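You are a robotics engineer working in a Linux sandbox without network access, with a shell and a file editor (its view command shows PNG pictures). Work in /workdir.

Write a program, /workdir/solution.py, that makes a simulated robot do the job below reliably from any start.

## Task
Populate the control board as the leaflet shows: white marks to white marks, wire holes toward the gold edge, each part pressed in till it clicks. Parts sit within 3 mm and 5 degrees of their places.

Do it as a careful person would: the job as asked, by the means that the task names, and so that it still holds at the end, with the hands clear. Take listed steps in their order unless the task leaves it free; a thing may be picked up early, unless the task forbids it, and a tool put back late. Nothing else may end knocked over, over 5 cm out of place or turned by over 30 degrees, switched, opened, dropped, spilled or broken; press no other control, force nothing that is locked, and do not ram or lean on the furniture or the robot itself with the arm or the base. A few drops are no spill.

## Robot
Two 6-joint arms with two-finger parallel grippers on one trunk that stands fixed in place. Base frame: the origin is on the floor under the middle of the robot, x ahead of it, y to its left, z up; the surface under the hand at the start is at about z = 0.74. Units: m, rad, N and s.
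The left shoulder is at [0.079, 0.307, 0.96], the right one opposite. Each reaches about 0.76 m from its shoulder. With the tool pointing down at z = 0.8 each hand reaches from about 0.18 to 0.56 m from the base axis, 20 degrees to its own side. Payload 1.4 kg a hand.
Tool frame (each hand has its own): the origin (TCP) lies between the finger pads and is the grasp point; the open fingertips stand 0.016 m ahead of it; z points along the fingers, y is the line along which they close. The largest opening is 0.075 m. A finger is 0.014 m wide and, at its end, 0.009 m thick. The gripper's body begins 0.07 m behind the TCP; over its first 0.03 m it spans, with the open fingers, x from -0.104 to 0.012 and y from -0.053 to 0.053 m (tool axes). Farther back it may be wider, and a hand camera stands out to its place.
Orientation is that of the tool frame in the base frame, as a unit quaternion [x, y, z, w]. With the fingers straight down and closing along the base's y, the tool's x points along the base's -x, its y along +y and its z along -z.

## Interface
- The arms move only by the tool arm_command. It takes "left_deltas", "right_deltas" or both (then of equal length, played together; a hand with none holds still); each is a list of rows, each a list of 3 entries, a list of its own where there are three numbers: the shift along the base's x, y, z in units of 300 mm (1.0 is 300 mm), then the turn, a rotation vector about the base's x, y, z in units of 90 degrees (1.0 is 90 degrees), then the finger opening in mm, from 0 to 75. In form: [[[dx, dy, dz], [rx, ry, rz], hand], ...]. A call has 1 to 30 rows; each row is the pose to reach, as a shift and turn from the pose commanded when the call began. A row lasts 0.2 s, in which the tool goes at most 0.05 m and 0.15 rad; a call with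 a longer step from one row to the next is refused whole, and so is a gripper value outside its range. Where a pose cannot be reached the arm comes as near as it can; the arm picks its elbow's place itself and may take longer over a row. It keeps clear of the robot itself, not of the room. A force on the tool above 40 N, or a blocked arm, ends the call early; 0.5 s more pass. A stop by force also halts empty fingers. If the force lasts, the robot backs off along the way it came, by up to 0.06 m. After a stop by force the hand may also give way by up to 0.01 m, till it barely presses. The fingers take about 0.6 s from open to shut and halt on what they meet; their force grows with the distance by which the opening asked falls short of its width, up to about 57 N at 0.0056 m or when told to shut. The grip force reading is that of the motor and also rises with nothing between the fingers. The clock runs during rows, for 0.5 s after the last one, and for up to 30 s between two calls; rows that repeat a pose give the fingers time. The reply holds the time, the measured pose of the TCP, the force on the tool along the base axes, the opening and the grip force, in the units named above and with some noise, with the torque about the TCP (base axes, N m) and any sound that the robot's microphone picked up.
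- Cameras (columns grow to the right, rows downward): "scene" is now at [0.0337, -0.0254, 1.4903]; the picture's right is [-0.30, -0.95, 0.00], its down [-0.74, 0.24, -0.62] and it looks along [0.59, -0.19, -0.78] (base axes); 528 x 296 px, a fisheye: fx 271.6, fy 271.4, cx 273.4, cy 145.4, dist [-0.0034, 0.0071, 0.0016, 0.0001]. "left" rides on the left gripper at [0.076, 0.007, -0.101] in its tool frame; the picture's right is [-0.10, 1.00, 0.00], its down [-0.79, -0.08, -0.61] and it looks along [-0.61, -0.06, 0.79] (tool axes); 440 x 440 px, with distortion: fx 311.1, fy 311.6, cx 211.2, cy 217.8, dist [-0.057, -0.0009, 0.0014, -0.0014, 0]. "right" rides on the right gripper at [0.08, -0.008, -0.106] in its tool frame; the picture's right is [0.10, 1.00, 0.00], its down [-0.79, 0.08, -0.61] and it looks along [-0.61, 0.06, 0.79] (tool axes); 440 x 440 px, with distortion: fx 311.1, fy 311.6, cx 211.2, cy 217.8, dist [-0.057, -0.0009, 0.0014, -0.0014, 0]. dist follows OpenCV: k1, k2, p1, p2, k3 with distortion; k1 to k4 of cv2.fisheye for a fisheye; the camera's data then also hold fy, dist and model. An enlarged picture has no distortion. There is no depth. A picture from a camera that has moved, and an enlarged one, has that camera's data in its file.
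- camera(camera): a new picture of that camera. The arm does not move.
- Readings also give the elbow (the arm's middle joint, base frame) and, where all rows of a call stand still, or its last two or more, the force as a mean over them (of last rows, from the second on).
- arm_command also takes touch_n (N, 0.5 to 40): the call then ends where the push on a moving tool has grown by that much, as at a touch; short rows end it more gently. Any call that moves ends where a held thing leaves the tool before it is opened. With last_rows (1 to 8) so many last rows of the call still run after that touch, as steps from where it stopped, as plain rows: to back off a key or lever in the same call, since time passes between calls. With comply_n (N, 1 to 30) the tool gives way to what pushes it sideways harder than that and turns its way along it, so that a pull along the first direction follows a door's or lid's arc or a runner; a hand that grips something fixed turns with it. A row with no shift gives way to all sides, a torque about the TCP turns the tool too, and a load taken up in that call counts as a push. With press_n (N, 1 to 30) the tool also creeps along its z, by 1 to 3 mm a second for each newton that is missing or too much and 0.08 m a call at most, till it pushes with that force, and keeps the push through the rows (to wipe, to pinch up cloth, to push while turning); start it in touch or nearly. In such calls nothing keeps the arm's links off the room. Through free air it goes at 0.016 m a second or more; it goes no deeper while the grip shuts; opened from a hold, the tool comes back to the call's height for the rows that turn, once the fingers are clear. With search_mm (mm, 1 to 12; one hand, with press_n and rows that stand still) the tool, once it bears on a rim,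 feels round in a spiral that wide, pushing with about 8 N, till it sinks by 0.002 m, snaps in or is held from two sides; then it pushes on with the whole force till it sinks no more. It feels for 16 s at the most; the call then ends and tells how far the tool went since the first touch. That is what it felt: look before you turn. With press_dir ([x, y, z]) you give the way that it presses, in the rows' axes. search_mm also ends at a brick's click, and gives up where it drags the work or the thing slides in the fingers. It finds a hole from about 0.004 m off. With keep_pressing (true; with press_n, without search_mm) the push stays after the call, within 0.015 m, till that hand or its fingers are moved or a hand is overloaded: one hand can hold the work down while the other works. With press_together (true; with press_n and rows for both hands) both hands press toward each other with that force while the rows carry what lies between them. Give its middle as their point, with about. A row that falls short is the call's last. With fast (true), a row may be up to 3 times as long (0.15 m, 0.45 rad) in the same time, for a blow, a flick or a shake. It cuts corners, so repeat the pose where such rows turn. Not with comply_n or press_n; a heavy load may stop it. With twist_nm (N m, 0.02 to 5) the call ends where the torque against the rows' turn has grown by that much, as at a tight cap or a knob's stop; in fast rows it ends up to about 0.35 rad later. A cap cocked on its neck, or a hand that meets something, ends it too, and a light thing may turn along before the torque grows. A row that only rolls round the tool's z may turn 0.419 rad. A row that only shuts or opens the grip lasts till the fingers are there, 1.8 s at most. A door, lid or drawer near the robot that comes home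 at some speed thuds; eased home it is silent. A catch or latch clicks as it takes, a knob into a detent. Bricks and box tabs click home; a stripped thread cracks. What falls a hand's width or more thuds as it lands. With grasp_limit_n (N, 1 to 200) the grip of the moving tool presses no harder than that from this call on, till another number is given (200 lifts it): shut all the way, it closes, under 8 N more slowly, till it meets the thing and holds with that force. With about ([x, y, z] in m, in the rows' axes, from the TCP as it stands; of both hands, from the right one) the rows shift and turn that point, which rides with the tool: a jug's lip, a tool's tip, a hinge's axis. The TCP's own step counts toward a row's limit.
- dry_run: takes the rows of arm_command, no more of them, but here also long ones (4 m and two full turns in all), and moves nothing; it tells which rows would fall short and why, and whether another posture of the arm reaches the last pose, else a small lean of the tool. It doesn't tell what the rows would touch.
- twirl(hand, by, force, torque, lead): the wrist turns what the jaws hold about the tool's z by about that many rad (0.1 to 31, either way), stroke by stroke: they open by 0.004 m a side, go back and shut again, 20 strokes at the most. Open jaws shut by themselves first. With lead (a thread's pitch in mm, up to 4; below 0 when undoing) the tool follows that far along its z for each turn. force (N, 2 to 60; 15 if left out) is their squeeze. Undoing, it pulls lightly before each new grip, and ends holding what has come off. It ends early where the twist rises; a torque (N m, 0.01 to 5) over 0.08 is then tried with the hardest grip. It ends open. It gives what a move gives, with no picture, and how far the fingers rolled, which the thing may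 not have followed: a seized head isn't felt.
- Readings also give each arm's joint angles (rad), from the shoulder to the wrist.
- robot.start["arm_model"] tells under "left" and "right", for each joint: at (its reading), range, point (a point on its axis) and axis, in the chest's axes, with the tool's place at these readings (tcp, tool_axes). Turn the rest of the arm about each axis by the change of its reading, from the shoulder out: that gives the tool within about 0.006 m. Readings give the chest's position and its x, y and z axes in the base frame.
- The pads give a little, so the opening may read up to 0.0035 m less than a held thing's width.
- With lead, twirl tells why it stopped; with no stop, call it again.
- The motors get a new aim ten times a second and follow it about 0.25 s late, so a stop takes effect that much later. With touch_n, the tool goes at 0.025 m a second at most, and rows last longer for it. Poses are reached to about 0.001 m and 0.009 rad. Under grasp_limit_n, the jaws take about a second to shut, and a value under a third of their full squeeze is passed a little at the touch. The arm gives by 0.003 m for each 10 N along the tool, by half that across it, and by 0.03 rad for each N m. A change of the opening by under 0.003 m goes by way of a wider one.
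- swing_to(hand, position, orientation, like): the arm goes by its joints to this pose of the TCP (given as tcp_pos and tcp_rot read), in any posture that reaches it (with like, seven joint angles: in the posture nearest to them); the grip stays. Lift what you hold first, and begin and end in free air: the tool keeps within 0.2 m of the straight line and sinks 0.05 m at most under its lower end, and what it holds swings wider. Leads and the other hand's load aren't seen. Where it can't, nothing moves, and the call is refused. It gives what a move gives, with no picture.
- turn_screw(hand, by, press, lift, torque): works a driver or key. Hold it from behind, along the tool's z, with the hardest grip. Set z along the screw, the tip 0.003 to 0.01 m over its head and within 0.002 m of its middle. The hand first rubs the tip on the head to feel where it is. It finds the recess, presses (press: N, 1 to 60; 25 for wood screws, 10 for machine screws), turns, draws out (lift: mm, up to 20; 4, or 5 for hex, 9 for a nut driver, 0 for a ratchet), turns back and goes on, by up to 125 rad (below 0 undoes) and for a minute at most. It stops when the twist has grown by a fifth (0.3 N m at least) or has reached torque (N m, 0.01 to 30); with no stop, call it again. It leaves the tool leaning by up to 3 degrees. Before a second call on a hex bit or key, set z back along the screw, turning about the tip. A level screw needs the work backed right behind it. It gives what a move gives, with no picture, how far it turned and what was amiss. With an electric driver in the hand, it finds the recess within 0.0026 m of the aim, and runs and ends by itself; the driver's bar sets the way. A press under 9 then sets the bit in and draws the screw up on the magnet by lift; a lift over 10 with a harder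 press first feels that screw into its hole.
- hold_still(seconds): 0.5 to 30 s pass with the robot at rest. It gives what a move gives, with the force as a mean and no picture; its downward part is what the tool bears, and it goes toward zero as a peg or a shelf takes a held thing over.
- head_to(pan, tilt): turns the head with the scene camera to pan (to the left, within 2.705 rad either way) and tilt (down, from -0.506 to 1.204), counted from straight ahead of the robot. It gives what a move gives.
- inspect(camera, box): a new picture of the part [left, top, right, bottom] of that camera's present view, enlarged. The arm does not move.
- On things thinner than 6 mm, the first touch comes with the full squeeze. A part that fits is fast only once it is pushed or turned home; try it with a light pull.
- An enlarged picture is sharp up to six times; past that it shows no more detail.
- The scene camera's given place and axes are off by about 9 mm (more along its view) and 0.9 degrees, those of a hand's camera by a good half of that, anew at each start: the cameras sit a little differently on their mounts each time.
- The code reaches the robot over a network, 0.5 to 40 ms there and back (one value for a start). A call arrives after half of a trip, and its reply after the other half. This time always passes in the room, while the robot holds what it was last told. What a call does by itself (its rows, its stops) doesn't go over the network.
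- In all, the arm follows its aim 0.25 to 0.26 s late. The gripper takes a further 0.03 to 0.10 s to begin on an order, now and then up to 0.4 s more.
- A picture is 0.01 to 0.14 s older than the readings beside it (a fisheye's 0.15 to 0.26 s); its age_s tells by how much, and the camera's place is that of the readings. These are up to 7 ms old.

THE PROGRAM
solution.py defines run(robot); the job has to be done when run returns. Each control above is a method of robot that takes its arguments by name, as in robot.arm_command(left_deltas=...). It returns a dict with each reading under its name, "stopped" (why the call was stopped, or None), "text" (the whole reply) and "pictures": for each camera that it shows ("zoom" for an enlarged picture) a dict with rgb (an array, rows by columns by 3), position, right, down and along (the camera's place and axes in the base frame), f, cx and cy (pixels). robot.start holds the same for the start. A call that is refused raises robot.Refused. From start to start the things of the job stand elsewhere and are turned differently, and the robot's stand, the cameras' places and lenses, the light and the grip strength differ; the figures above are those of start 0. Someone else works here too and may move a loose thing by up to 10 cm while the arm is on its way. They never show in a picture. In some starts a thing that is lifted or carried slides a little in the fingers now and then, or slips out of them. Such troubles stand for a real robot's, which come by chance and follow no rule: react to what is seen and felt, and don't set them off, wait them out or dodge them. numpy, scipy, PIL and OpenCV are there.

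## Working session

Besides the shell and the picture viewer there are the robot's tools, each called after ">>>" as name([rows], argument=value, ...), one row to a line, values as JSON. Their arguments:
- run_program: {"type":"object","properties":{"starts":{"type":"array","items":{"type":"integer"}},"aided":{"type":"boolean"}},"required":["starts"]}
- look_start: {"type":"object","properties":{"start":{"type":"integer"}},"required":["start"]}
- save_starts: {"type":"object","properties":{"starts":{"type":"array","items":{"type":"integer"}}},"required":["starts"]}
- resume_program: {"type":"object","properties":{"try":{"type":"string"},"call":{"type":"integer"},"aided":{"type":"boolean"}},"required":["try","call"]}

Start 0 reads:
time: 0.0
left_tcp_pos: [0.2959, 0.4091, 0.9633]
left_tcp_rot: [-0.001, 1.0, 0.004, 0.0]
left_ft_force: [0.7, 0.4, 0.5]
left_ft_torque: [0.02, 0.01, 0.02]
left_finger_gap: 0.0748
left_finger_force: 0.0
left_joint angles: [-0.368, 0.11, 0.0, 1.773, 1.257, 1.58, -0.365]
left_elbow: [0.1076, 0.3208, 1.2236]
right_tcp_pos: [0.3244, -0.2228, 0.9928]
right_tcp_rot: [0.0, 1.0, 0.003, -0.003]
right_ft_force: [-0.3, 0.5, 0.6]
right_ft_torque: [0.0, 0.01, 0.02]
right_finger_gap: 0.0751
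right_finger_force: 0.0
right_joint angles: [0.243, 0.18, 0.0, 1.583, 1.384, 1.564, 0.243]
right_elbow: [0.1234, -0.2831, 1.2217]
chest position: [-0.0006, -0.0003, 0.9602]
chest axes: [[1.0, 0.0, 0.0], [0.0, 1.0, 0.0], [0.0, 0.0, 1.0]]
head pan, tilt: [-0.309, 0.897]
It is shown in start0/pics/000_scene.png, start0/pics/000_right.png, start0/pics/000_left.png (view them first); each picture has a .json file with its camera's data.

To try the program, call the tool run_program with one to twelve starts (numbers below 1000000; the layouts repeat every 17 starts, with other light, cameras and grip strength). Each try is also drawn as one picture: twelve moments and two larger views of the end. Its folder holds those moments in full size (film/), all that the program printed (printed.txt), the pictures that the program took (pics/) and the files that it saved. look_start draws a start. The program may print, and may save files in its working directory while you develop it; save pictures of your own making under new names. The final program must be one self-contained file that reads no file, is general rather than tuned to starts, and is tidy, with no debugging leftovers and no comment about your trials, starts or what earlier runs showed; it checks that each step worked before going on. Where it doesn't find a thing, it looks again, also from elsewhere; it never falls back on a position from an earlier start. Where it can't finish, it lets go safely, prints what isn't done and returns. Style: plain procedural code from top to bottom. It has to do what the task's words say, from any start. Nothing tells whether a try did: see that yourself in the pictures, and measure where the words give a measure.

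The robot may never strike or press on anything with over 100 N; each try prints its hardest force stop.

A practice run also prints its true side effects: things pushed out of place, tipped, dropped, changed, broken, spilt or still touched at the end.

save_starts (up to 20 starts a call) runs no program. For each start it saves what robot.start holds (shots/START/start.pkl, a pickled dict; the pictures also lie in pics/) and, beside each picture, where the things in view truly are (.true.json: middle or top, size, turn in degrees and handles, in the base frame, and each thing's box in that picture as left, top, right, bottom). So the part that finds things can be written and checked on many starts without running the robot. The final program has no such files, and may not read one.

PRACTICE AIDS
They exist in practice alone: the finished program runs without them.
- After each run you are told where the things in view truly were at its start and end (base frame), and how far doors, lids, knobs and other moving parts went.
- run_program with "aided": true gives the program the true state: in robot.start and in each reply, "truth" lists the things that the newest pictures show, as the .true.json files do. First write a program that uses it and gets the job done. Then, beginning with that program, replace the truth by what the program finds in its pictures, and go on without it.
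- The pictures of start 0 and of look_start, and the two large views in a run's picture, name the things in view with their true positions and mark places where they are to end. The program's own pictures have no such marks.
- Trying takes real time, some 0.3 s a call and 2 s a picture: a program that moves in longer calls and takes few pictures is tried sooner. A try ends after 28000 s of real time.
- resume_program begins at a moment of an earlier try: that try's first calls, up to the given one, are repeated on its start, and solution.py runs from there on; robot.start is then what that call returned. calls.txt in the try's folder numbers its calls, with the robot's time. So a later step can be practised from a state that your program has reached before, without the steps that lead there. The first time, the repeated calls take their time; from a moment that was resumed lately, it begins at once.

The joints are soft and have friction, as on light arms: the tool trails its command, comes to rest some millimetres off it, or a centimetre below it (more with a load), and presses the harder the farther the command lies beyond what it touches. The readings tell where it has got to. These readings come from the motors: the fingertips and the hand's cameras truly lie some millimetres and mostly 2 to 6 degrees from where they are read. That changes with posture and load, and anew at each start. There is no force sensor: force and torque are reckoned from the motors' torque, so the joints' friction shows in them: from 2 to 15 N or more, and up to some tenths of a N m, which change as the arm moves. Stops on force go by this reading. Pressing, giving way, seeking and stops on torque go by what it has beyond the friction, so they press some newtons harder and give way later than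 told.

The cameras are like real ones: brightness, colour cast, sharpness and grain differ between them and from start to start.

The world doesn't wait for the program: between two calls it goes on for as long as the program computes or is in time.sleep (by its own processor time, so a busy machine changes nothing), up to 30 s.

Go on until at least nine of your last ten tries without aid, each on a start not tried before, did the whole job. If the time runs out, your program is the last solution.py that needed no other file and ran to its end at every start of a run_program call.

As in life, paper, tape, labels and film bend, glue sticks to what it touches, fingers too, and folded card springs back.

```bash
cd /workdir; ls -laR . | head -50; cat start0/pics/*.json; nproc; free -g; python3 -V
```

```text
.:
total 16
drwxr-xr-x  4 agent agent 4096 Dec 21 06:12 .
drwxr-xr-x 22 root  root  4096 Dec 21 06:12 ..
drwxr-xr-x  2 agent agent 4096 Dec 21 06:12 pics
drwxr-xr-x  3 agent agent 4096 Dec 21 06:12 start0

./pics:
total 8
drwxr-xr-x 2 agent agent 4096 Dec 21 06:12 .
drwxr-xr-x 4 agent agent 4096 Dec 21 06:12 ..

./start0:
total 12
drwxr-xr-x 3 agent agent 4096 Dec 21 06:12 .
drwxr-xr-x 4 agent agent 4096 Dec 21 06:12 ..
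drwxr-xr-x 2 agent agent 4096 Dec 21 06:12 pics

./start0/pics:
total 732
drwxr-xr-x 2 agent agent   4096 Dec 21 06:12 .
drwxr-xr-x 3 agent agent   4096 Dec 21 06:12 ..
-rw-r--r-- 1 agent agent    277 Jan  1  1970 000_left.json
-rw-r--r-- 1 agent agent 221942 Jan  1  1970 000_left.png
-rw-r--r-- 1 agent agent    274 Jan  1  1970 000_right.json
-rw-r--r-- 1 agent agent 268130 Jan  1  1970 000_right.png
-rw-r--r-- 1 agent agent    276 Jan  1  1970 000_scene.json
-rw-r--r-- 1 agent agent 231096 Jan  1  1970 000_scene.png
{"position": [0.2209, 0.4146, 1.064], "right": [0.0948, 0.9954, 0.0095], "down": [0.7887, -0.0809, 0.6095], "along": [0.6074, -0.0503, -0.7928], "f": 311.1, "cx": 211.2, "cy": 217.8, "fy": 311.6, "dist": [-0.057, -0.0009, 0.0014, -0.0014, 0], "model": "radial", "age_s": 0.043}{"position": [0.2455, -0.23, 1.0991], "right": [-0.0986, 0.9951, 0.0075], "down": [0.7895, 0.0736, 0.6094], "along": [0.6059, 0.066, -0.7928], "f": 311.1, "cx": 211.2, "cy": 217.8, "fy": 311.6, "dist": [-0.057, -0.0009, 0.0014, -0.0014, 0], "model": "radial", "age_s": 0.04}{"position": [0.0337, -0.0254, 1.4903], "right": [-0.3032, -0.9529, 0.0], "down": [-0.7445, 0.2369, -0.6242], "along": [0.5948, -0.1893, -0.7812], "f": 271.6, "cx": 273.4, "cy": 145.4, "fy": 271.4, "dist": [-0.0034, 0.0071, 0.0016, 0.0001], "model": "fisheye", "age_s": 0.237}2
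               total        used        free      shared  buff/cache   available
Mem:               3           0           3           0           0           3
Swap:              0           0           0
Python 3.13.15
```

View /workdir/start0/pics/000_scene.png

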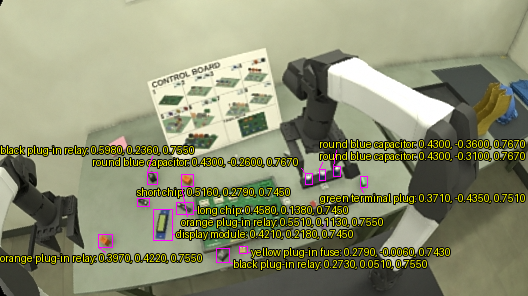

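View /workdir/start0/pics/000_right.png

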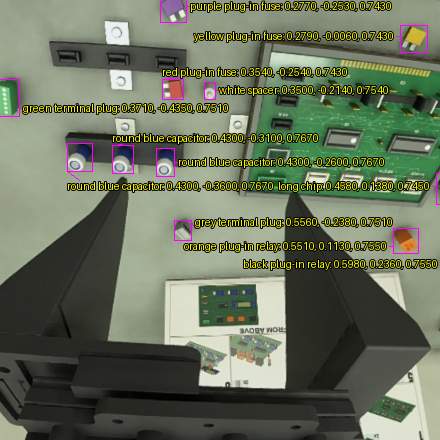

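View /workdir/start0/pics/000_left.png

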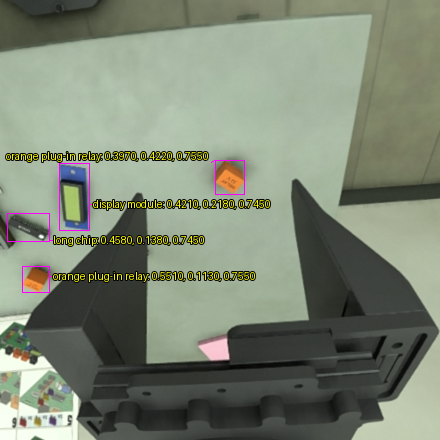

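>>> save_starts(starts=[0,1,2,3,4,5,6,7,8,9,10,11,12,13,14,15,16])

```text
shots/0: start.pkl, pics/000_scene.true.json, pics/000_right.true.json, pics/000_left.true.json
shots/1: start.pkl, pics/000_scene.true.json, pics/000_right.true.json, pics/000_left.true.json
shots/2: start.pkl, pics/000_scene.true.json, pics/000_right.true.json, pics/000_left.true.json
shots/3: start.pkl, pics/000_scene.true.json, pics/000_right.true.json, pics/000_left.true.json
shots/4: start.pkl, pics/000_scene.true.json, pics/000_right.true.json, pics/000_left.true.json
shots/5: start.pkl, pics/000_scene.true.json, pics/000_right.true.json, pics/000_left.true.json
shots/6: start.pkl, pics/000_scene.true.json, pics/000_right.true.json, pics/000_left.true.json
shots/7: start.pkl, pics/000_scene.true.json, pics/000_right.true.json, pics/000_left.true.json
shots/8: start.pkl, pics/000_scene.true.json, pics/000_right.true.json, pics/000_left.true.json
shots/9: start.pkl, pics/000_scene.true.json, pics/000_right.true.json, pics/000_left.true.json
shots/10: start.pkl, pics/000_scene.true.json, pics/000_right.true.json, pics/000_left.true.json
shots/11: start.pkl, pics/000_scene.true.json, pics/000_right.true.json, pics/000_left.true.json
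shots/12: start.pkl, pics/000_scene.true.json, pics/000_right.true.json, pics/000_left.true.json
shots/13: start.pkl, pics/000_scene.true.json, pics/000_right.true.json, pics/000_left.true.json
shots/14: start.pkl, pics/000_scene.true.json, pics/000_right.true.json, pics/000_left.true.json
shots/15: start.pkl, pics/000_scene.true.json, pics/000_right.true.json, pics/000_left.true.json
shots/16: start.pkl, pics/000_scene.true.json, pics/000_right.true.json, pics/000_left.true.json
```

>>> look_start(start=1)

```text
time: 0.0
left_tcp_pos: [0.3086, 0.1238, 0.9671]
left_tcp_rot: [0.002, 1.0, -0.003, 0.0]
left_ft_force: [-0.3, 0.2, -0.3]
left_ft_torque: [0.02, 0.0, 0.01]
left_finger_gap: 0.0747
left_finger_force: 0.1
left_joint angles: [0.539, 0.265, 0.0, 1.573, 1.3, 1.566, 0.536]
left_elbow: [0.1357, 0.2543, 1.2161]
right_tcp_pos: [0.2673, -0.4543, 1.0241]
right_tcp_rot: [0.004, 1.0, -0.005, 0.001]
right_ft_force: [1.4, 0.2, -0.8]
right_ft_torque: [-0.02, 0.03, 0.01]
right_finger_gap: 0.075
right_finger_force: 0.1
right_joint angles: [-0.55, 0.091, 0.0, 1.555, 1.487, 1.58, -0.543]
right_elbow: [0.0962, -0.3219, 1.2225]
chest position: [0.0001, -0.0, 0.9604]
chest axes: [[1.0, 0.0, 0.0], [0.0, 1.0, 0.0], [0.0, 0.0, 1.0]]
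head pan, tilt: [0.223, 1.183]
pictures: runs/002_start1/pics/000_scene.png, runs/002_start1/pics/000_right.png, runs/002_start1/pics/000_left.png
```

```bash
cd /workdir; cat shots/0/pics/000_scene.true.json; echo; cat shots/0/pics/000_right.true.json; echo; python3 -c "
import pickle
d=pickle.load(open('shots/0/start.pkl','rb'))
for k,v in d.items():
    if k=='pictures':
        for c,p in v.items(): print(c,{a:(b.shape if a=='rgb' else b) for a,b in p.items()})
    else: print(k,repr(v))
"; pip list 2>/dev/null; which gcc g++ cc
```

```text
{"time_s": 0.0, "things": [{"name": "long chip", "centre": [0.458, 0.138, 0.745], "size": [0.052, 0.016, 0.01], "yaw": -133.0, "tilt": 0, "foot_top_z": [0.74, 0.75], "box": [176, 202, 193, 214]}, {"name": "short chip", "centre": [0.516, 0.279, 0.745], "size": [0.037, 0.016, 0.01], "yaw": 51.0, "tilt": 0, "foot_top_z": [0.74, 0.75], "box": [137, 198, 149, 206]}, {"name": "round blue capacitor", "centre": [0.43, -0.26, 0.767], "size": [0.046, 0.018, 0.018], "yaw": -144.0, "tilt": 90, "foot_top_z": [0.744, 0.79], "box": [305, 173, 312, 184]}, {"name": "round blue capacitor", "centre": [0.43, -0.31, 0.767], "size": [0.046, 0.018, 0.018], "yaw": -144.0, "tilt": 90, "foot_top_z": [0.744, 0.79], "box": [319, 169, 325, 180]}, {"name": "round blue capacitor", "centre": [0.43, -0.36, 0.767], "size": [0.046, 0.018, 0.018], "yaw": -144.0, "tilt": 90, "foot_top_z": [0.744, 0.79], "box": [333, 166, 340, 176]}, {"name": "black plug-in relay", "centre": [0.598, 0.236, 0.755], "size": [0.028, 0.021, 0.03], "yaw": 19.0, "tilt": 0, "foot_top_z": [0.74, 0.769], "box": [147, 172, 157, 184]}, {"name": "orange plug-in relay", "centre": [0.397, 0.422, 0.755], "size": [0.028, 0.021, 0.03], "yaw": -130.0, "tilt": 0, "foot_top_z": [0.74, 0.769], "box": [98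, 234, 112, 247]}, {"name": "orange plug-in relay", "centre": [0.551, 0.113, 0.755], "size": [0.028, 0.021, 0.03], "yaw": -134.0, "tilt": 0, "foot_top_z": [0.74, 0.769], "box": [181, 174, 193, 186]}, {"name": "black plug-in relay", "centre": [0.273, 0.051, 0.755], "size": [0.028, 0.021, 0.03], "yaw": -54.0, "tilt": 0, "foot_top_z": [0.74, 0.769], "box": [216, 248, 229, 262]}, {"name": "red plug-in fuse", "centre": [0.354, -0.254, 0.743], "size": [0.019, 0.006, 0.02], "yaw": -169.0, "tilt": 90, "foot_top_z": [0.74, 0.746]}, {"name": "yellow plug-in fuse", "centre": [0.279, -0.006, 0.743], "size": [0.019, 0.006, 0.02], "yaw": -101.0, "tilt": 90, "foot_top_z": [0.74, 0.746], "box": [239, 246, 247, 253]}, {"name": "purple plug-in fuse", "centre": [0.277, -0.253, 0.743], "size": [0.019, 0.006, 0.02], "yaw": -62.0, "tilt": 90, "foot_top_z": [0.74, 0.746]}, {"name": "green terminal plug", "centre": [0.371, -0.435, 0.751], "size": [0.032, 0.015, 0.022], "yaw": -12.0, "tilt": 0, "foot_top_z": [0.74, 0.762], "box": [360, 176, 367, 187]}, {"name": "grey terminal plug", "centre": [0.556, -0.238, 0.751], "size": [0.022, 0.015, 0.022], "yaw": -143.0, "tilt": 0, "foot_top_z": [0.74, 0.762]}, {"name": "white spacer", "centre": [0.35, -0.214, 0.754], "size": [0.012, 0.012, 0.029], "yaw": -135.0, "tilt": 0, "foot_top_z": [0.74, 0.769]}, {"name": "display module", "centre": [0.421, 0.218, 0.745], "size": [0.1, 0.032, 0.011], "yaw": 164.0, "tilt": 0, "foot_top_z": [0.74, 0.751], "box": [153, 209, 172, 240]}]}
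{"time_s": 0.0, "things": [{"name": "long chip", "centre": [0.458, 0.138, 0.745], "size": [0.052, 0.016, 0.01], "yaw": -133.0, "tilt": 0, "foot_top_z": [0.74, 0.75], "box": [436, 173, 450, 204]}, {"name": "short chip", "centre": [0.516, 0.279, 0.745], "size": [0.037, 0.016, 0.01], "yaw": 51.0, "tilt": 0, "foot_top_z": [0.74, 0.75]}, {"name": "round blue capacitor", "centre": [0.43, -0.26, 0.767], "size": [0.046, 0.018, 0.018], "yaw": -144.0, "tilt": 90, "foot_top_z": [0.744, 0.79], "box": [156, 148, 174, 176]}, {"name": "round blue capacitor", "centre": [0.43, -0.31, 0.767], "size": [0.046, 0.018, 0.018], "yaw": -144.0, "tilt": 90, "foot_top_z": [0.744, 0.79], "box": [112, 145, 133, 173]}, {"name": "round blue capacitor", "centre": [0.43, -0.36, 0.767], "size": [0.046, 0.018, 0.018], "yaw": -144.0, "tilt": 90, "foot_top_z": [0.744, 0.79], "box": [67, 143, 92, 171]}, {"name": "black plug-in relay", "centre": [0.598, 0.236, 0.755], "size": [0.028, 0.021, 0.03], "yaw": 19.0, "tilt": 0, "foot_top_z": [0.74, 0.769], "box": [444, 252, 449, 269]}, {"name": "orange plug-in relay", "centre": [0.397, 0.422, 0.755], "size": [0.028, 0.021, 0.03], "yaw": -130.0, "tilt": 0, "foot_top_z": [0.74, 0.769]}, {"name": "orange plug-in relay", "centre": [0.551, 0.113, 0.755], "size": [0.028, 0.021, 0.03], "yaw": -134.0, "tilt": 0, "foot_top_z": [0.74, 0.769], "box": [393, 228, 418, 253]}, {"name": "black plug-in relay", "centre": [0.273, 0.051, 0.755], "size": [0.028, 0.021, 0.03], "yaw": -54.0, "tilt": 0, "foot_top_z": [0.74, 0.769]}, {"name": "red plug-in fuse", "centre": [0.354, -0.254, 0.743], "size": [0.019, 0.006, 0.02], "yaw": -169.0, "tilt": 90, "foot_top_z": [0.74, 0.746], "box": [162, 79, 183, 99]}, {"name": "yellow plug-in fuse", "centre": [0.279, -0.006, 0.743], "size": [0.019, 0.006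, 0.02], "yaw": -101.0, "tilt": 90, "foot_top_z": [0.74, 0.746], "box": [400, 25, 427, 52]}, {"name": "purple plug-in fuse", "centre": [0.277, -0.253, 0.743], "size": [0.019, 0.006, 0.02], "yaw": -62.0, "tilt": 90, "foot_top_z": [0.74, 0.746], "box": [160, -7, 186, 22]}, {"name": "green terminal plug", "centre": [0.371, -0.435, 0.751], "size": [0.032, 0.015, 0.022], "yaw": -12.0, "tilt": 0, "foot_top_z": [0.74, 0.762], "box": [-6, 79, 19, 116]}, {"name": "grey terminal plug", "centre": [0.556, -0.238, 0.751], "size": [0.022, 0.015, 0.022], "yaw": -143.0, "tilt": 0, "foot_top_z": [0.74, 0.762], "box": [174, 220, 191, 240]}, {"name": "white spacer", "centre": [0.35, -0.214, 0.754], "size": [0.012, 0.012, 0.029], "yaw": -135.0, "tilt": 0, "foot_top_z": [0.74, 0.769], "box": [204, 82, 215, 99]}, {"name": "display module", "centre": [0.421, 0.218, 0.745], "size": [0.1, 0.032, 0.011], "yaw": 164.0, "tilt": 0, "foot_top_z": [0.74, 0.751]}]}
stopped None
text 'time: 0.0\nleft_tcp_pos: [0.2959, 0.4091, 0.9633]\nleft_tcp_rot: [-0.001, 1.0, 0.004, 0.0]\nleft_ft_force: [0.7, 0.4, 0.5]\nleft_ft_torque: [0.02, 0.01, 0.02]\nleft_finger_gap: 0.0748\nleft_finger_force: 0.0\nleft_joint angles: [-0.368, 0.11, 0.0, 1.773, 1.257, 1.58, -0.365]\nleft_elbow: [0.1076, 0.3208, 1.2236]\nright_tcp_pos: [0.3244, -0.2228, 0.9928]\nright_tcp_rot: [0.0, 1.0, 0.003, -0.003]\nright_ft_force: [-0.3, 0.5, 0.6]\nright_ft_torque: [0.0, 0.01, 0.02]\nright_finger_gap: 0.0751\nright_finger_force: 0.0\nright_joint angles: [0.243, 0.18, 0.0, 1.583, 1.384, 1.564, 0.243]\nright_elbow: [0.1234, -0.2831, 1.2217]\nchest position: [-0.0006, -0.0003, 0.9602]\nchest axes: [[1.0, 0.0, 0.0], [0.0, 1.0, 0.0], [0.0, 0.0, 1.0]]\nhead pan, tilt: [-0.309, 0.897]'
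time 0.0
left_tcp_pos [0.2959, 0.4091, 0.9633]
left_tcp_rot [-0.001, 1.0, 0.004, 0.0]
left_ft_force [0.7, 0.4, 0.5]
left_ft_torque [0.02, 0.01, 0.02]
left_finger_gap 0.0748
left_finger_force 0.0
left_joint angles [-0.368, 0.11, 0.0, 1.773, 1.257, 1.58, -0.365]
left_elbow [0.1076, 0.3208, 1.2236]
right_tcp_pos [0.3244, -0.2228, 0.9928]
right_tcp_rot [0.0, 1.0, 0.003, -0.003]
right_ft_force [-0.3, 0.5, 0.6]
right_ft_torque [0.0, 0.01, 0.02]
right_finger_gap 0.0751
right_finger_force 0.0
right_joint angles [0.243, 0.18, 0.0, 1.583, 1.384, 1.564, 0.243]
right_elbow [0.1234, -0.2831, 1.2217]
chest position [-0.0006, -0.0003, 0.9602]
chest axes [[1.0, 0.0, 0.0], [0.0, 1.0, 0.0], [0.0, 0.0, 1.0]]
head pan, tilt [-0.309, 0.897]
scene {'position': array([ 0.0337, -0.0254,  1.4903]), 'right': array([-0.3032, -0.9529,  0.    ]), 'down': array([-0.7445,  0.2369, -0.6242]), 'along': array([ 0.5948, -0.1893, -0.7812]), 'f': 271.6, 'cx': 273.4, 'cy': 145.4, 'fy': 271.4, 'dist': array([-0.0034,  0.0071,  0.0016,  0.0001]), 'model': 'fisheye', 'age_s': 0.237, 'rgb': (296, 528, 3)}
right {'position': array([ 0.2455, -0.23  ,  1.0991]), 'right': array([-0.0986,  0.9951,  0.0075]), 'down': array([0.7895, 0.0736, 0.6094]), 'along': array([ 0.6059,  0.066 , -0.7928]), 'f': 311.1, 'cx': 211.2, 'cy': 217.8, 'fy': 311.6, 'dist': array([-0.057 , -0.0009,  0.0014, -0.0014,  0.    ]), 'model': 'radial', 'age_s': 0.04, 'rgb': (440, 440, 3)}
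left {'position': array([0.2209, 0.4146, 1.064 ]), 'right': array([0.0948, 0.9954, 0.0095]), 'down': array([ 0.7887, -0.0809,  0.6095]), 'along': array([ 0.6074, -0.0503, -0.7928]), 'f': 311.1, 'cx': 211.2, 'cy': 217.8, 'fy': 311.6, 'dist': array([-0.057 , -0.0009,  0.0014, -0.0014,  0.    ]), 'model': 'radial', 'age_s': 0.043, 'rgb': (440, 440, 3)}which: no gcc in (/usr/local/sbin:/usr/local/bin:/usr/sbin:/usr/bin:/sbin:/bin)
which: no g++ in (/usr/local/sbin:/usr/local/bin:/usr/sbin:/usr/bin:/sbin:/bin)
which: no cc in (/usr/local/sbin:/usr/local/bin:/usr/sbin:/usr/bin:/sbin:/bin)
```

View /workdir/runs/002_start1/pics/000_scene.png

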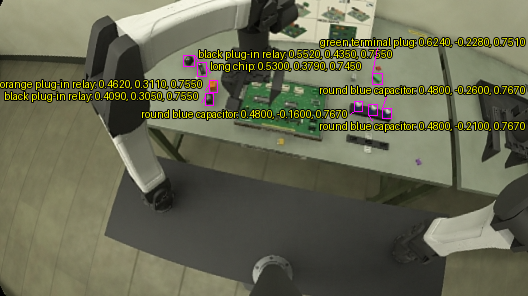

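```bash
cd /workdir; mkdir -p tmp; cat > tmp/m.py <<'E'
import pickle,numpy as np,cv2,json
ims=[]
for s in range(17):
    d=pickle.load(open(f'shots/{s}/start.pkl','rb'))
    im=d['pictures']['scene']['rgb'][:,:,::-1].copy()
    cv2.putText(im,str(s),(5,25),0,0.8,(0,0,255),2)
    ims.append(im)
ims.append(ims[0]*0)
for k in range(2):
    cv2.imwrite(f'tmp/mont{k}.png',np.vstack([np.hstack(ims[k*9+i*3:k*9+i*3+3]) for i in range(3)]))
for s in range(17):
    seen={}
    for c in ['scene','left','right']:
        for t in json.load(open(f'shots/{s}/pics/000_{c}.true.json'))['things']:
            seen[(t['name'],tuple(t['centre']))]=t
    print('---',s,len(seen))
    for k,t in seen.items(): print('  ',t['name'],t['centre'],t['size'],t['yaw'],t['tilt'])
E
python3 tmp/m.py; python3 -c "import cv2,scipy,numpy,PIL;print(cv2.__version__,scipy.__version__,numpy.__version__,PIL.__version__)"; python3 -c "
import pickle
d=pickle.load(open('shots/0/start.pkl','rb'));print(d.keys())"; ls /usr/local/lib/python3.13/site-packages
```

```text
--- 0 16
   long chip [0.458, 0.138, 0.745] [0.052, 0.016, 0.01] -133.0 0
   short chip [0.516, 0.279, 0.745] [0.037, 0.016, 0.01] 51.0 0
   round blue capacitor [0.43, -0.26, 0.767] [0.046, 0.018, 0.018] -144.0 90
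   round blue capacitor [0.43, -0.31, 0.767] [0.046, 0.018, 0.018] -144.0 90
   round blue capacitor [0.43, -0.36, 0.767] [0.046, 0.018, 0.018] -144.0 90
   black plug-in relay [0.598, 0.236, 0.755] [0.028, 0.021, 0.03] 19.0 0
   orange plug-in relay [0.397, 0.422, 0.755] [0.028, 0.021, 0.03] -130.0 0
   orange plug-in relay [0.551, 0.113, 0.755] [0.028, 0.021, 0.03] -134.0 0
   black plug-in relay [0.273, 0.051, 0.755] [0.028, 0.021, 0.03] -54.0 0
   red plug-in fuse [0.354, -0.254, 0.743] [0.019, 0.006, 0.02] -169.0 90
   yellow plug-in fuse [0.279, -0.006, 0.743] [0.019, 0.006, 0.02] -101.0 90
   purple plug-in fuse [0.277, -0.253, 0.743] [0.019, 0.006, 0.02] -62.0 90
   green terminal plug [0.371, -0.435, 0.751] [0.032, 0.015, 0.022] -12.0 0
   grey terminal plug [0.556, -0.238, 0.751] [0.022, 0.015, 0.022] -143.0 0
   white spacer [0.35, -0.214, 0.754] [0.012, 0.012, 0.029] -135.0 0
   display module [0.421, 0.218, 0.745] [0.1, 0.032, 0.011] 164.0 0
--- 1 16
   long chip [0.53, 0.379, 0.745] [0.052, 0.016, 0.01] -142.0 0
   short chip [0.45, 0.243, 0.745] [0.037, 0.016, 0.01] -149.0 0
   round blue capacitor [0.48, -0.16, 0.767] [0.046, 0.018, 0.018] -144.0 90
   round blue capacitor [0.48, -0.21, 0.767] [0.046, 0.018, 0.018] -144.0 90
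   round blue capacitor [0.48, -0.26, 0.767] [0.046, 0.018, 0.018] -144.0 90
   black plug-in relay [0.409, 0.305, 0.755] [0.028, 0.021, 0.03] 15.0 0
   orange plug-in relay [0.462, 0.311, 0.755] [0.028, 0.021, 0.03] -162.0 0
   orange plug-in relay [0.507, 0.222, 0.755] [0.028, 0.021, 0.03] 20.0 0
   black plug-in relay [0.552, 0.435, 0.755] [0.028, 0.021, 0.03] -13.0 0
   yellow plug-in fuse [0.319, 0.055, 0.743] [0.019, 0.006, 0.02] 3.0 90
   purple plug-in fuse [0.348, -0.392, 0.743] [0.019, 0.006, 0.02] -151.0 90
   green terminal plug [0.624, -0.228, 0.751] [0.032, 0.015, 0.022] -125.0 0
   grey terminal plug [0.604, -0.143, 0.751] [0.022, 0.015, 0.022] 178.0 0
   white spacer [0.481, 0.374, 0.754] [0.012, 0.012, 0.029] -159.0 0
   white spacer [0.602, 0.024, 0.754] [0.012, 0.012, 0.029] -32.0 0
   display module [0.603, 0.232, 0.745] [0.1, 0.032, 0.011] 7.0 0
--- 2 16
   long chip [0.559, 0.241, 0.745] [0.052, 0.016, 0.01] -89.0 0
   short chip [0.263, 0.441, 0.745] [0.037, 0.016, 0.01] -18.0 0
   round blue capacitor [0.43, -0.21, 0.767] [0.046, 0.018, 0.018] -144.0 90
   round blue capacitor [0.43, -0.26, 0.767] [0.046, 0.018, 0.018] -144.0 90
   round blue capacitor [0.43, -0.31, 0.767] [0.046, 0.018, 0.018] -144.0 90
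   black plug-in relay [0.412, 0.38, 0.755] [0.028, 0.021, 0.03] 41.0 0
   orange plug-in relay [0.279, 0.278, 0.755] [0.028, 0.021, 0.03] 55.0 0
   orange plug-in relay [0.664, 0.228, 0.755] [0.028, 0.021, 0.03] -60.0 0
   black plug-in relay [0.302, 0.366, 0.755] [0.028, 0.021, 0.03] 34.0 0
   red plug-in fuse [0.354, -0.16, 0.743] [0.019, 0.006, 0.02] 97.0 90
   yellow plug-in fuse [0.29, -0.169, 0.743] [0.019, 0.006, 0.02] 77.0 90
   green terminal plug [0.543, -0.138, 0.751] [0.032, 0.015, 0.022] 105.0 0
   grey terminal plug [0.442, -0.376, 0.751] [0.022, 0.015, 0.022] 9.0 0
   white spacer [0.574, -0.219, 0.754] [0.012, 0.012, 0.029] -127.0 0
   white spacer [0.522, 0.088, 0.754] [0.012, 0.012, 0.029] 43.0 0
   display module [0.382, 0.27, 0.745] [0.1, 0.032, 0.011] 65.0 0
--- 3 16
   long chip [0.348, 0.223, 0.745] [0.052, 0.016, 0.01] -39.0 0
   short chip [0.349, 0.393, 0.745] [0.037, 0.016, 0.01] 177.0 0
   round blue capacitor [0.48, -0.21, 0.767] [0.046, 0.018, 0.018] -144.0 90
   round blue capacitor [0.48, -0.26, 0.767] [0.046, 0.018, 0.018] -144.0 90
   round blue capacitor [0.48, -0.31, 0.767] [0.046, 0.018, 0.018] -144.0 90
   black plug-in relay [0.662, 0.138, 0.755] [0.028, 0.021, 0.03] 72.0 0
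   orange plug-in relay [0.52, 0.28, 0.755] [0.028, 0.021, 0.03] 111.0 0
   orange plug-in relay [0.583, 0.123, 0.755] [0.028, 0.021, 0.03] 120.0 0
   black plug-in relay [0.602, -0.048, 0.755] [0.028, 0.021, 0.03] 1.0 0
   red plug-in fuse [0.411, -0.413, 0.743] [0.019, 0.006, 0.02] -173.0 90
   yellow plug-in fuse [0.427, -0.175, 0.743] [0.019, 0.006, 0.02] -98.0 90
   purple plug-in fuse [0.349, -0.429, 0.743] [0.019, 0.006, 0.02] -151.0 90
   green terminal plug [0.64, -0.22, 0.751] [0.032, 0.015, 0.022] 95.0 0
   white spacer [0.65, -0.153, 0.754] [0.012, 0.012, 0.029] -93.0 0
   white spacer [0.519, -0.165, 0.754] [0.012, 0.012, 0.029] -106.0 0
   display module [0.559, 0.433, 0.745] [0.1, 0.032, 0.011] -55.0 0
--- 4 16
   long chip [0.454, 0.29, 0.745] [0.052, 0.016, 0.01] -99.0 0
   short chip [0.511, 0.374, 0.745] [0.037, 0.016, 0.01] -44.0 0
   round blue capacitor [0.48, -0.16, 0.767] [0.046, 0.018, 0.018] -144.0 90
   round blue capacitor [0.48, -0.21, 0.767] [0.046, 0.018, 0.018] -144.0 90
   round blue capacitor [0.48, -0.26, 0.767] [0.046, 0.018, 0.018] -144.0 90
   black plug-in relay [0.41, 0.396, 0.755] [0.028, 0.021, 0.03] -144.0 0
   orange plug-in relay [0.506, 0.279, 0.755] [0.028, 0.021, 0.03] 39.0 0
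   orange plug-in relay [0.345, 0.255, 0.755] [0.028, 0.021, 0.03] 27.0 0
   red plug-in fuse [0.494, -0.356, 0.743] [0.019, 0.006, 0.02] 98.0 90
   yellow plug-in fuse [0.432, -0.123, 0.743] [0.019, 0.006, 0.02] 109.0 90
   purple plug-in fuse [0.642, -0.108, 0.743] [0.019, 0.006, 0.02] -153.0 90
   green terminal plug [0.315, -0.003, 0.751] [0.032, 0.015, 0.022] 147.0 0
   grey terminal plug [0.322, -0.331, 0.751] [0.022, 0.015, 0.022] -139.0 0
   white spacer [0.548, -0.114, 0.754] [0.012, 0.012, 0.029] -162.0 0
   white spacer [0.397, 0.314, 0.754] [0.012, 0.012, 0.029] -115.0 0
   display module [0.624, 0.163, 0.745] [0.1, 0.032, 0.011] -125.0 0
--- 5 16
   long chip [0.33, 0.318, 0.745] [0.052, 0.016, 0.01] 79.0 0
   short chip [0.283, 0.283, 0.745] [0.037, 0.016, 0.01] 129.0 0
   round blue capacitor [0.43, -0.16, 0.767] [0.046, 0.018, 0.018] -144.0 90
   round blue capacitor [0.43, -0.21, 0.767] [0.046, 0.018, 0.018] -144.0 90
   round blue capacitor [0.43, -0.26, 0.767] [0.046, 0.018, 0.018] -144.0 90
   black plug-in relay [0.454, 0.253, 0.755] [0.028, 0.021, 0.03] -150.0 0
   orange plug-in relay [0.472, 0.337, 0.755] [0.028, 0.021, 0.03] -127.0 0
   orange plug-in relay [0.377, 0.262, 0.755] [0.028, 0.021, 0.03] -46.0 0
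   black plug-in relay [0.426, 0.392, 0.755] [0.028, 0.021, 0.03] -100.0 0
   red plug-in fuse [0.617, -0.197, 0.743] [0.019, 0.006, 0.02] -46.0 90
   yellow plug-in fuse [0.299, -0.313, 0.743] [0.019, 0.006, 0.02] -37.0 90
   purple plug-in fuse [0.257, -0.175, 0.743] [0.019, 0.006, 0.02] -25.0 90
   green terminal plug [0.263, -0.108, 0.751] [0.032, 0.015, 0.022] -25.0 0
   grey terminal plug [0.566, -0.074, 0.751] [0.022, 0.015, 0.022] 31.0 0
   white spacer [0.379, -0.133, 0.754] [0.012, 0.012, 0.029] 135.0 0
   white spacer [0.522, -0.11, 0.754] [0.012, 0.012, 0.029] 118.0 0
--- 6 16
   long chip [0.429, 0.459, 0.745] [0.052, 0.016, 0.01] -145.0 0
   short chip [0.261, 0.429, 0.745] [0.037, 0.016, 0.01] -34.0 0
   round blue capacitor [0.38, -0.11, 0.767] [0.046, 0.018, 0.018] -144.0 90
   round blue capacitor [0.38, -0.16, 0.767] [0.046, 0.018, 0.018] -144.0 90
   round blue capacitor [0.38, -0.21, 0.767] [0.046, 0.018, 0.018] -144.0 90
   black plug-in relay [0.244, 0.322, 0.755] [0.028, 0.021, 0.03] -75.0 0
   orange plug-in relay [0.537, 0.508, 0.755] [0.028, 0.021, 0.03] 77.0 0
   black plug-in relay [0.545, 0.228, 0.755] [0.028, 0.021, 0.03] 7.0 0
   red plug-in fuse [0.223, -0.067, 0.743] [0.019, 0.006, 0.02] -164.0 90
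   yellow plug-in fuse [0.205, 0.006, 0.743] [0.019, 0.006, 0.02] 100.0 90
   purple plug-in fuse [0.247, -0.202, 0.743] [0.019, 0.006, 0.02] -61.0 90
   green terminal plug [0.536, -0.001, 0.751] [0.032, 0.015, 0.022] -86.0 0
   grey terminal plug [0.218, -0.245, 0.751] [0.022, 0.015, 0.022] -81.0 0
   white spacer [0.392, -0.065, 0.754] [0.012, 0.012, 0.029] -77.0 0
   white spacer [0.421, -0.25, 0.754] [0.012, 0.012, 0.029] 81.0 0
   display module [0.478, 0.359, 0.745] [0.1, 0.032, 0.011] -102.0 0
--- 7 13
   long chip [0.458, 0.326, 0.745] [0.052, 0.016, 0.01] -180.0 0
   short chip [0.536, 0.28, 0.745] [0.037, 0.016, 0.01] 95.0 0
   round blue capacitor [0.48, -0.26, 0.767] [0.046, 0.018, 0.018] -144.0 90
   round blue capacitor [0.48, -0.31, 0.767] [0.046, 0.018, 0.018] -144.0 90
   round blue capacitor [0.48, -0.36, 0.767] [0.046, 0.018, 0.018] -144.0 90
   orange plug-in relay [0.323, 0.016, 0.755] [0.028, 0.021, 0.03] -62.0 0
   orange plug-in relay [0.634, -0.124, 0.755] [0.028, 0.021, 0.03] 95.0 0
   black plug-in relay [0.392, 0.227, 0.755] [0.028, 0.021, 0.03] -178.0 0
   yellow plug-in fuse [0.429, -0.23, 0.743] [0.019, 0.006, 0.02] 110.0 90
   purple plug-in fuse [0.574, -0.1, 0.743] [0.019, 0.006, 0.02] 107.0 90
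   green terminal plug [0.576, -0.337, 0.751] [0.032, 0.015, 0.022] -158.0 0
   display module [0.601, 0.038, 0.745] [0.1, 0.032, 0.011] -68.0 0
   control board [0.44, -0.03, 0.763] [0.25, 0.17, 0.018] -90.0 0
--- 8 15
   long chip [0.654, 0.113, 0.745] [0.052, 0.016, 0.01] -1.0 0
   short chip [0.401, 0.349, 0.745] [0.037, 0.016, 0.01] 88.0 0
   round blue capacitor [0.53, -0.11, 0.767] [0.046, 0.018, 0.018] -144.0 90
   round blue capacitor [0.53, -0.16, 0.767] [0.046, 0.018, 0.018] -144.0 90
   round blue capacitor [0.53, -0.21, 0.767] [0.046, 0.018, 0.018] -144.0 90
   black plug-in relay [0.416, 0.419, 0.755] [0.028, 0.021, 0.03] -152.0 0
   orange plug-in relay [0.466, 0.459, 0.755] [0.028, 0.021, 0.03] -168.0 0
   black plug-in relay [0.518, 0.356, 0.755] [0.028, 0.021, 0.03] -164.0 0
   purple plug-in fuse [0.628, 0.056, 0.743] [0.019, 0.006, 0.02] 1.0 90
   green terminal plug [0.474, -0.214, 0.751] [0.032, 0.015, 0.022] 150.0 0
   grey terminal plug [0.493, -0.269, 0.751] [0.022, 0.015, 0.022] -15.0 0
   white spacer [0.551, -0.063, 0.754] [0.012, 0.012, 0.029] 116.0 0
   white spacer [0.373, -0.055, 0.754] [0.012, 0.012, 0.029] -143.0 0
   display module [0.549, 0.415, 0.745] [0.1, 0.032, 0.011] -168.0 0
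   control board [0.49, 0.12, 0.763] [0.25, 0.17, 0.018] -90.0 0
--- 9 16
   long chip [0.387, 0.157, 0.745] [0.052, 0.016, 0.01] -21.0 0
   short chip [0.399, 0.252, 0.745] [0.037, 0.016, 0.01] -105.0 0
   round blue capacitor [0.53, -0.26, 0.767] [0.046, 0.018, 0.018] -144.0 90
   round blue capacitor [0.53, -0.36, 0.767] [0.046, 0.018, 0.018] -144.0 90
   black plug-in relay [0.665, 0.052, 0.755] [0.028, 0.021, 0.03] -22.0 0
   orange plug-in relay [0.545, 0.346, 0.755] [0.028, 0.021, 0.03] 144.0 0
   orange plug-in relay [0.542, 0.191, 0.755] [0.028, 0.021, 0.03] 106.0 0
   black plug-in relay [0.457, 0.236, 0.755] [0.028, 0.021, 0.03] 93.0 0
   red plug-in fuse [0.49, -0.23, 0.743] [0.019, 0.006, 0.02] 45.0 90
   yellow plug-in fuse [0.451, -0.291, 0.745] [0.019, 0.006, 0.02] 123.0 95
   purple plug-in fuse [0.419, -0.431, 0.743] [0.019, 0.006, 0.02] 126.0 90
   green terminal plug [0.378, -0.204, 0.751] [0.032, 0.015, 0.022] -161.0 0
   grey terminal plug [0.623, -0.195, 0.751] [0.022, 0.015, 0.022] 74.0 0
   white spacer [0.582, 0.154, 0.754] [0.012, 0.012, 0.029] -53.0 0
   white spacer [0.517, 0.149, 0.754] [0.012, 0.012, 0.029] 65.0 0
   display module [0.628, 0.245, 0.745] [0.1, 0.032, 0.011] -84.0 0
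--- 10 15
   long chip [0.42, 0.369, 0.745] [0.052, 0.016, 0.01] 167.0 0
   short chip [0.358, 0.446, 0.745] [0.037, 0.016, 0.01] -83.0 0
   round blue capacitor [0.48, -0.16, 0.767] [0.046, 0.018, 0.018] -144.0 90
   round blue capacitor [0.48, -0.21, 0.767] [0.046, 0.018, 0.018] -144.0 90
   round blue capacitor [0.48, -0.26, 0.767] [0.046, 0.018, 0.018] -144.0 90
   black plug-in relay [0.543, 0.367, 0.755] [0.028, 0.021, 0.03] 35.0 0
   orange plug-in relay [0.32, 0.144, 0.755] [0.028, 0.021, 0.03] 29.0 0
   orange plug-in relay [0.574, 0.068, 0.755] [0.028, 0.021, 0.03] -37.0 0
   black plug-in relay [0.46, 0.311, 0.755] [0.028, 0.021, 0.03] 154.0 0
   red plug-in fuse [0.338, -0.246, 0.743] [0.019, 0.006, 0.02] 157.0 90
   yellow plug-in fuse [0.544, -0.166, 0.743] [0.019, 0.006, 0.02] 15.0 90
   green terminal plug [0.343, -0.317, 0.751] [0.032, 0.015, 0.022] 101.0 0
   white spacer [0.553, -0.086, 0.754] [0.012, 0.012, 0.029] -7.0 0
   white spacer [0.59, -0.046, 0.754] [0.012, 0.012, 0.029] -18.0 0
   display module [0.575, 0.214, 0.745] [0.1, 0.032, 0.011] 61.0 0
--- 11 16
   long chip [0.268, 0.201, 0.745] [0.052, 0.016, 0.01] 104.0 0
   short chip [0.28, 0.27, 0.745] [0.037, 0.016, 0.01] -79.0 0
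   round blue capacitor [0.38, -0.21, 0.767] [0.046, 0.018, 0.018] -144.0 90
   round blue capacitor [0.38, -0.26, 0.767] [0.046, 0.018, 0.018] -144.0 90
   round blue capacitor [0.38, -0.31, 0.767] [0.046, 0.018, 0.018] -144.0 90
   black plug-in relay [0.344, 0.378, 0.755] [0.028, 0.021, 0.03] -21.0 0
   orange plug-in relay [0.317, 0.432, 0.755] [0.028, 0.021, 0.03] -5.0 0
   orange plug-in relay [0.574, 0.266, 0.755] [0.028, 0.021, 0.03] -5.0 0
   black plug-in relay [0.338, 0.3, 0.755] [0.028, 0.021, 0.03] 179.0 0
   red plug-in fuse [0.437, -0.364, 0.743] [0.019, 0.006, 0.02] -27.0 90
   yellow plug-in fuse [0.484, -0.01, 0.743] [0.019, 0.006, 0.02] -8.0 90
   purple plug-in fuse [0.537, -0.075, 0.743] [0.019, 0.006, 0.02] 175.0 90
   green terminal plug [0.228, -0.171, 0.751] [0.032, 0.015, 0.022] -165.0 0
   grey terminal plug [0.53, -0.241, 0.751] [0.022, 0.015, 0.022] -9.0 0
   white spacer [0.547, 0.076, 0.754] [0.012, 0.012, 0.029] -113.0 0
   white spacer [0.383, 0.216, 0.754] [0.012, 0.012, 0.029] -28.0 0
--- 12 16
   long chip [0.517, 0.082, 0.745] [0.052, 0.016, 0.01] 54.0 0
   short chip [0.425, 0.175, 0.745] [0.037, 0.016, 0.01] -149.0 0
   round blue capacitor [0.38, -0.31, 0.767] [0.046, 0.018, 0.018] -144.0 90
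   round blue capacitor [0.38, -0.36, 0.767] [0.046, 0.018, 0.018] -144.0 90
   round blue capacitor [0.38, -0.41, 0.767] [0.046, 0.018, 0.018] -144.0 90
   black plug-in relay [0.445, 0.331, 0.755] [0.028, 0.021, 0.03] 88.0 0
   orange plug-in relay [0.589, 0.247, 0.755] [0.028, 0.021, 0.03] -50.0 0
   orange plug-in relay [0.42, 0.248, 0.755] [0.028, 0.021, 0.03] 68.0 0
   black plug-in relay [0.354, 0.209, 0.755] [0.028, 0.021, 0.03] 95.0 0
   red plug-in fuse [0.233, -0.279, 0.743] [0.019, 0.006, 0.02] 159.0 90
   yellow plug-in fuse [0.398, -0.256, 0.743] [0.019, 0.006, 0.02] -45.0 90
   purple plug-in fuse [0.267, -0.469, 0.743] [0.019, 0.006, 0.02] 83.0 90
   green terminal plug [0.478, -0.432, 0.751] [0.032, 0.015, 0.022] 119.0 0
   grey terminal plug [0.22, -0.439, 0.751] [0.022, 0.015, 0.022] -163.0 0
   white spacer [0.461, -0.27, 0.754] [0.012, 0.012, 0.029] 90.0 0
   white spacer [0.482, -0.202, 0.754] [0.012, 0.012, 0.029] -92.0 0
--- 13 16
   long chip [0.323, 0.312, 0.745] [0.052, 0.016, 0.01] 54.0 0
   short chip [0.313, 0.431, 0.745] [0.037, 0.016, 0.01] 53.0 0
   round blue capacitor [0.43, -0.11, 0.767] [0.046, 0.018, 0.018] -144.0 90
   round blue capacitor [0.43, -0.16, 0.767] [0.046, 0.018, 0.018] -144.0 90
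   round blue capacitor [0.43, -0.21, 0.767] [0.046, 0.018, 0.018] -144.0 90
   black plug-in relay [0.455, 0.488, 0.755] [0.028, 0.021, 0.03] 19.0 0
   orange plug-in relay [0.572, 0.291, 0.755] [0.028, 0.021, 0.03] -82.0 0
   orange plug-in relay [0.562, 0.175, 0.755] [0.028, 0.021, 0.03] 151.0 0
   black plug-in relay [0.271, 0.298, 0.755] [0.028, 0.021, 0.03] -73.0 0
   red plug-in fuse [0.605, -0.178, 0.743] [0.019, 0.006, 0.02] 22.0 90
   yellow plug-in fuse [0.505, 0.144, 0.743] [0.019, 0.006, 0.02] -115.0 90
   purple plug-in fuse [0.588, 0.065, 0.743] [0.019, 0.006, 0.02] -110.0 90
   green terminal plug [0.488, -0.053, 0.751] [0.032, 0.015, 0.022] -1.0 0
   grey terminal plug [0.373, -0.126, 0.751] [0.022, 0.015, 0.022] -108.0 0
   white spacer [0.566, 0.111, 0.754] [0.012, 0.012, 0.029] -15.0 0
   white spacer [0.255, -0.011, 0.754] [0.012, 0.012, 0.029] 147.0 0
--- 14 16
   long chip [0.42, 0.341, 0.745] [0.052, 0.016, 0.01] 2.0 0
   short chip [0.436, 0.121, 0.745] [0.037, 0.016, 0.01] 116.0 0
   round blue capacitor [0.43, -0.31, 0.767] [0.046, 0.018, 0.018] -144.0 90
   round blue capacitor [0.43, -0.36, 0.767] [0.046, 0.018, 0.018] -144.0 90
   round blue capacitor [0.43, -0.41, 0.767] [0.046, 0.018, 0.018] -144.0 90
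   black plug-in relay [0.29, 0.194, 0.755] [0.028, 0.021, 0.03] 44.0 0
   orange plug-in relay [0.322, 0.099, 0.755] [0.028, 0.021, 0.03] 109.0 0
   orange plug-in relay [0.407, 0.249, 0.755] [0.028, 0.021, 0.03] 54.0 0
   black plug-in relay [0.276, -0.01, 0.755] [0.028, 0.021, 0.03] 81.0 0
   red plug-in fuse [0.516, -0.249, 0.743] [0.019, 0.006, 0.02] -53.0 90
   yellow plug-in fuse [0.614, -0.08, 0.743] [0.019, 0.006, 0.02] 148.0 90
   purple plug-in fuse [0.564, -0.436, 0.743] [0.019, 0.006, 0.02] 24.0 90
   green terminal plug [0.472, -0.275, 0.751] [0.032, 0.015, 0.022] -91.0 0
   grey terminal plug [0.552, -0.086, 0.751] [0.022, 0.015, 0.022] 42.0 0
   white spacer [0.267, 0.097, 0.754] [0.012, 0.012, 0.029] 105.0 0
   white spacer [0.434, -0.248, 0.754] [0.012, 0.012, 0.029] 126.0 0
--- 15 13
   long chip [0.583, 0.354, 0.745] [0.052, 0.016, 0.01] 23.0 0
   short chip [0.608, 0.123, 0.745] [0.037, 0.016, 0.01] 47.0 0
   round blue capacitor [0.48, -0.26, 0.767] [0.046, 0.018, 0.018] -144.0 90
   round blue capacitor [0.48, -0.31, 0.767] [0.046, 0.018, 0.018] -144.0 90
   round blue capacitor [0.48, -0.36, 0.767] [0.046, 0.018, 0.018] -144.0 90
   black plug-in relay [0.399, 0.451, 0.755] [0.028, 0.021, 0.03] 42.0 0
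   orange plug-in relay [0.558, 0.255, 0.755] [0.028, 0.021, 0.03] 62.0 0
   orange plug-in relay [0.349, 0.349, 0.755] [0.028, 0.021, 0.03] 85.0 0
   black plug-in relay [0.316, 0.108, 0.755] [0.028, 0.021, 0.03] -66.0 0
   green terminal plug [0.672, -0.101, 0.751] [0.032, 0.015, 0.022] 124.0 0
   grey terminal plug [0.306, -0.348, 0.751] [0.022, 0.015, 0.022] -21.0 0
   white spacer [0.484, 0.144, 0.754] [0.012, 0.012, 0.029] -144.0 0
   display module [0.419, 0.261, 0.745] [0.1, 0.032, 0.011] 172.0 0
--- 16 16
   long chip [0.51, 0.385, 0.745] [0.052, 0.016, 0.01] 7.0 0
   short chip [0.393, 0.3, 0.745] [0.037, 0.016, 0.01] 124.0 0
   round blue capacitor [0.48, -0.26, 0.767] [0.046, 0.018, 0.018] -144.0 90
   round blue capacitor [0.48, -0.31, 0.767] [0.046, 0.018, 0.018] -144.0 90
   round blue capacitor [0.48, -0.36, 0.767] [0.046, 0.018, 0.018] -144.0 90
   black plug-in relay [0.634, 0.058, 0.755] [0.028, 0.021, 0.03] 178.0 0
   orange plug-in relay [0.396, 0.155, 0.755] [0.028, 0.021, 0.03] -179.0 0
   orange plug-in relay [0.402, 0.226, 0.755] [0.028, 0.021, 0.03] -76.0 0
   black plug-in relay [0.415, 0.363, 0.755] [0.028, 0.021, 0.03] -62.0 0
   red plug-in fuse [0.647, -0.375, 0.743] [0.019, 0.006, 0.02] 43.0 90
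   yellow plug-in fuse [0.604, 0.008, 0.743] [0.019, 0.006, 0.02] 76.0 90
   purple plug-in fuse [0.483, -0.409, 0.743] [0.019, 0.006, 0.02] -56.0 90
   green terminal plug [0.64, -0.174, 0.751] [0.032, 0.015, 0.022] 115.0 0
   grey terminal plug [0.571, -0.203, 0.751] [0.022, 0.015, 0.022] -105.0 0
   white spacer [0.53, -0.21, 0.754] [0.012, 0.012, 0.029] -62.0 0
   white spacer [0.57, 0.064, 0.754] [0.012, 0.012, 0.029] 57.0 0
4.12.0 1.16.1 2.3.5 12.3.0
```

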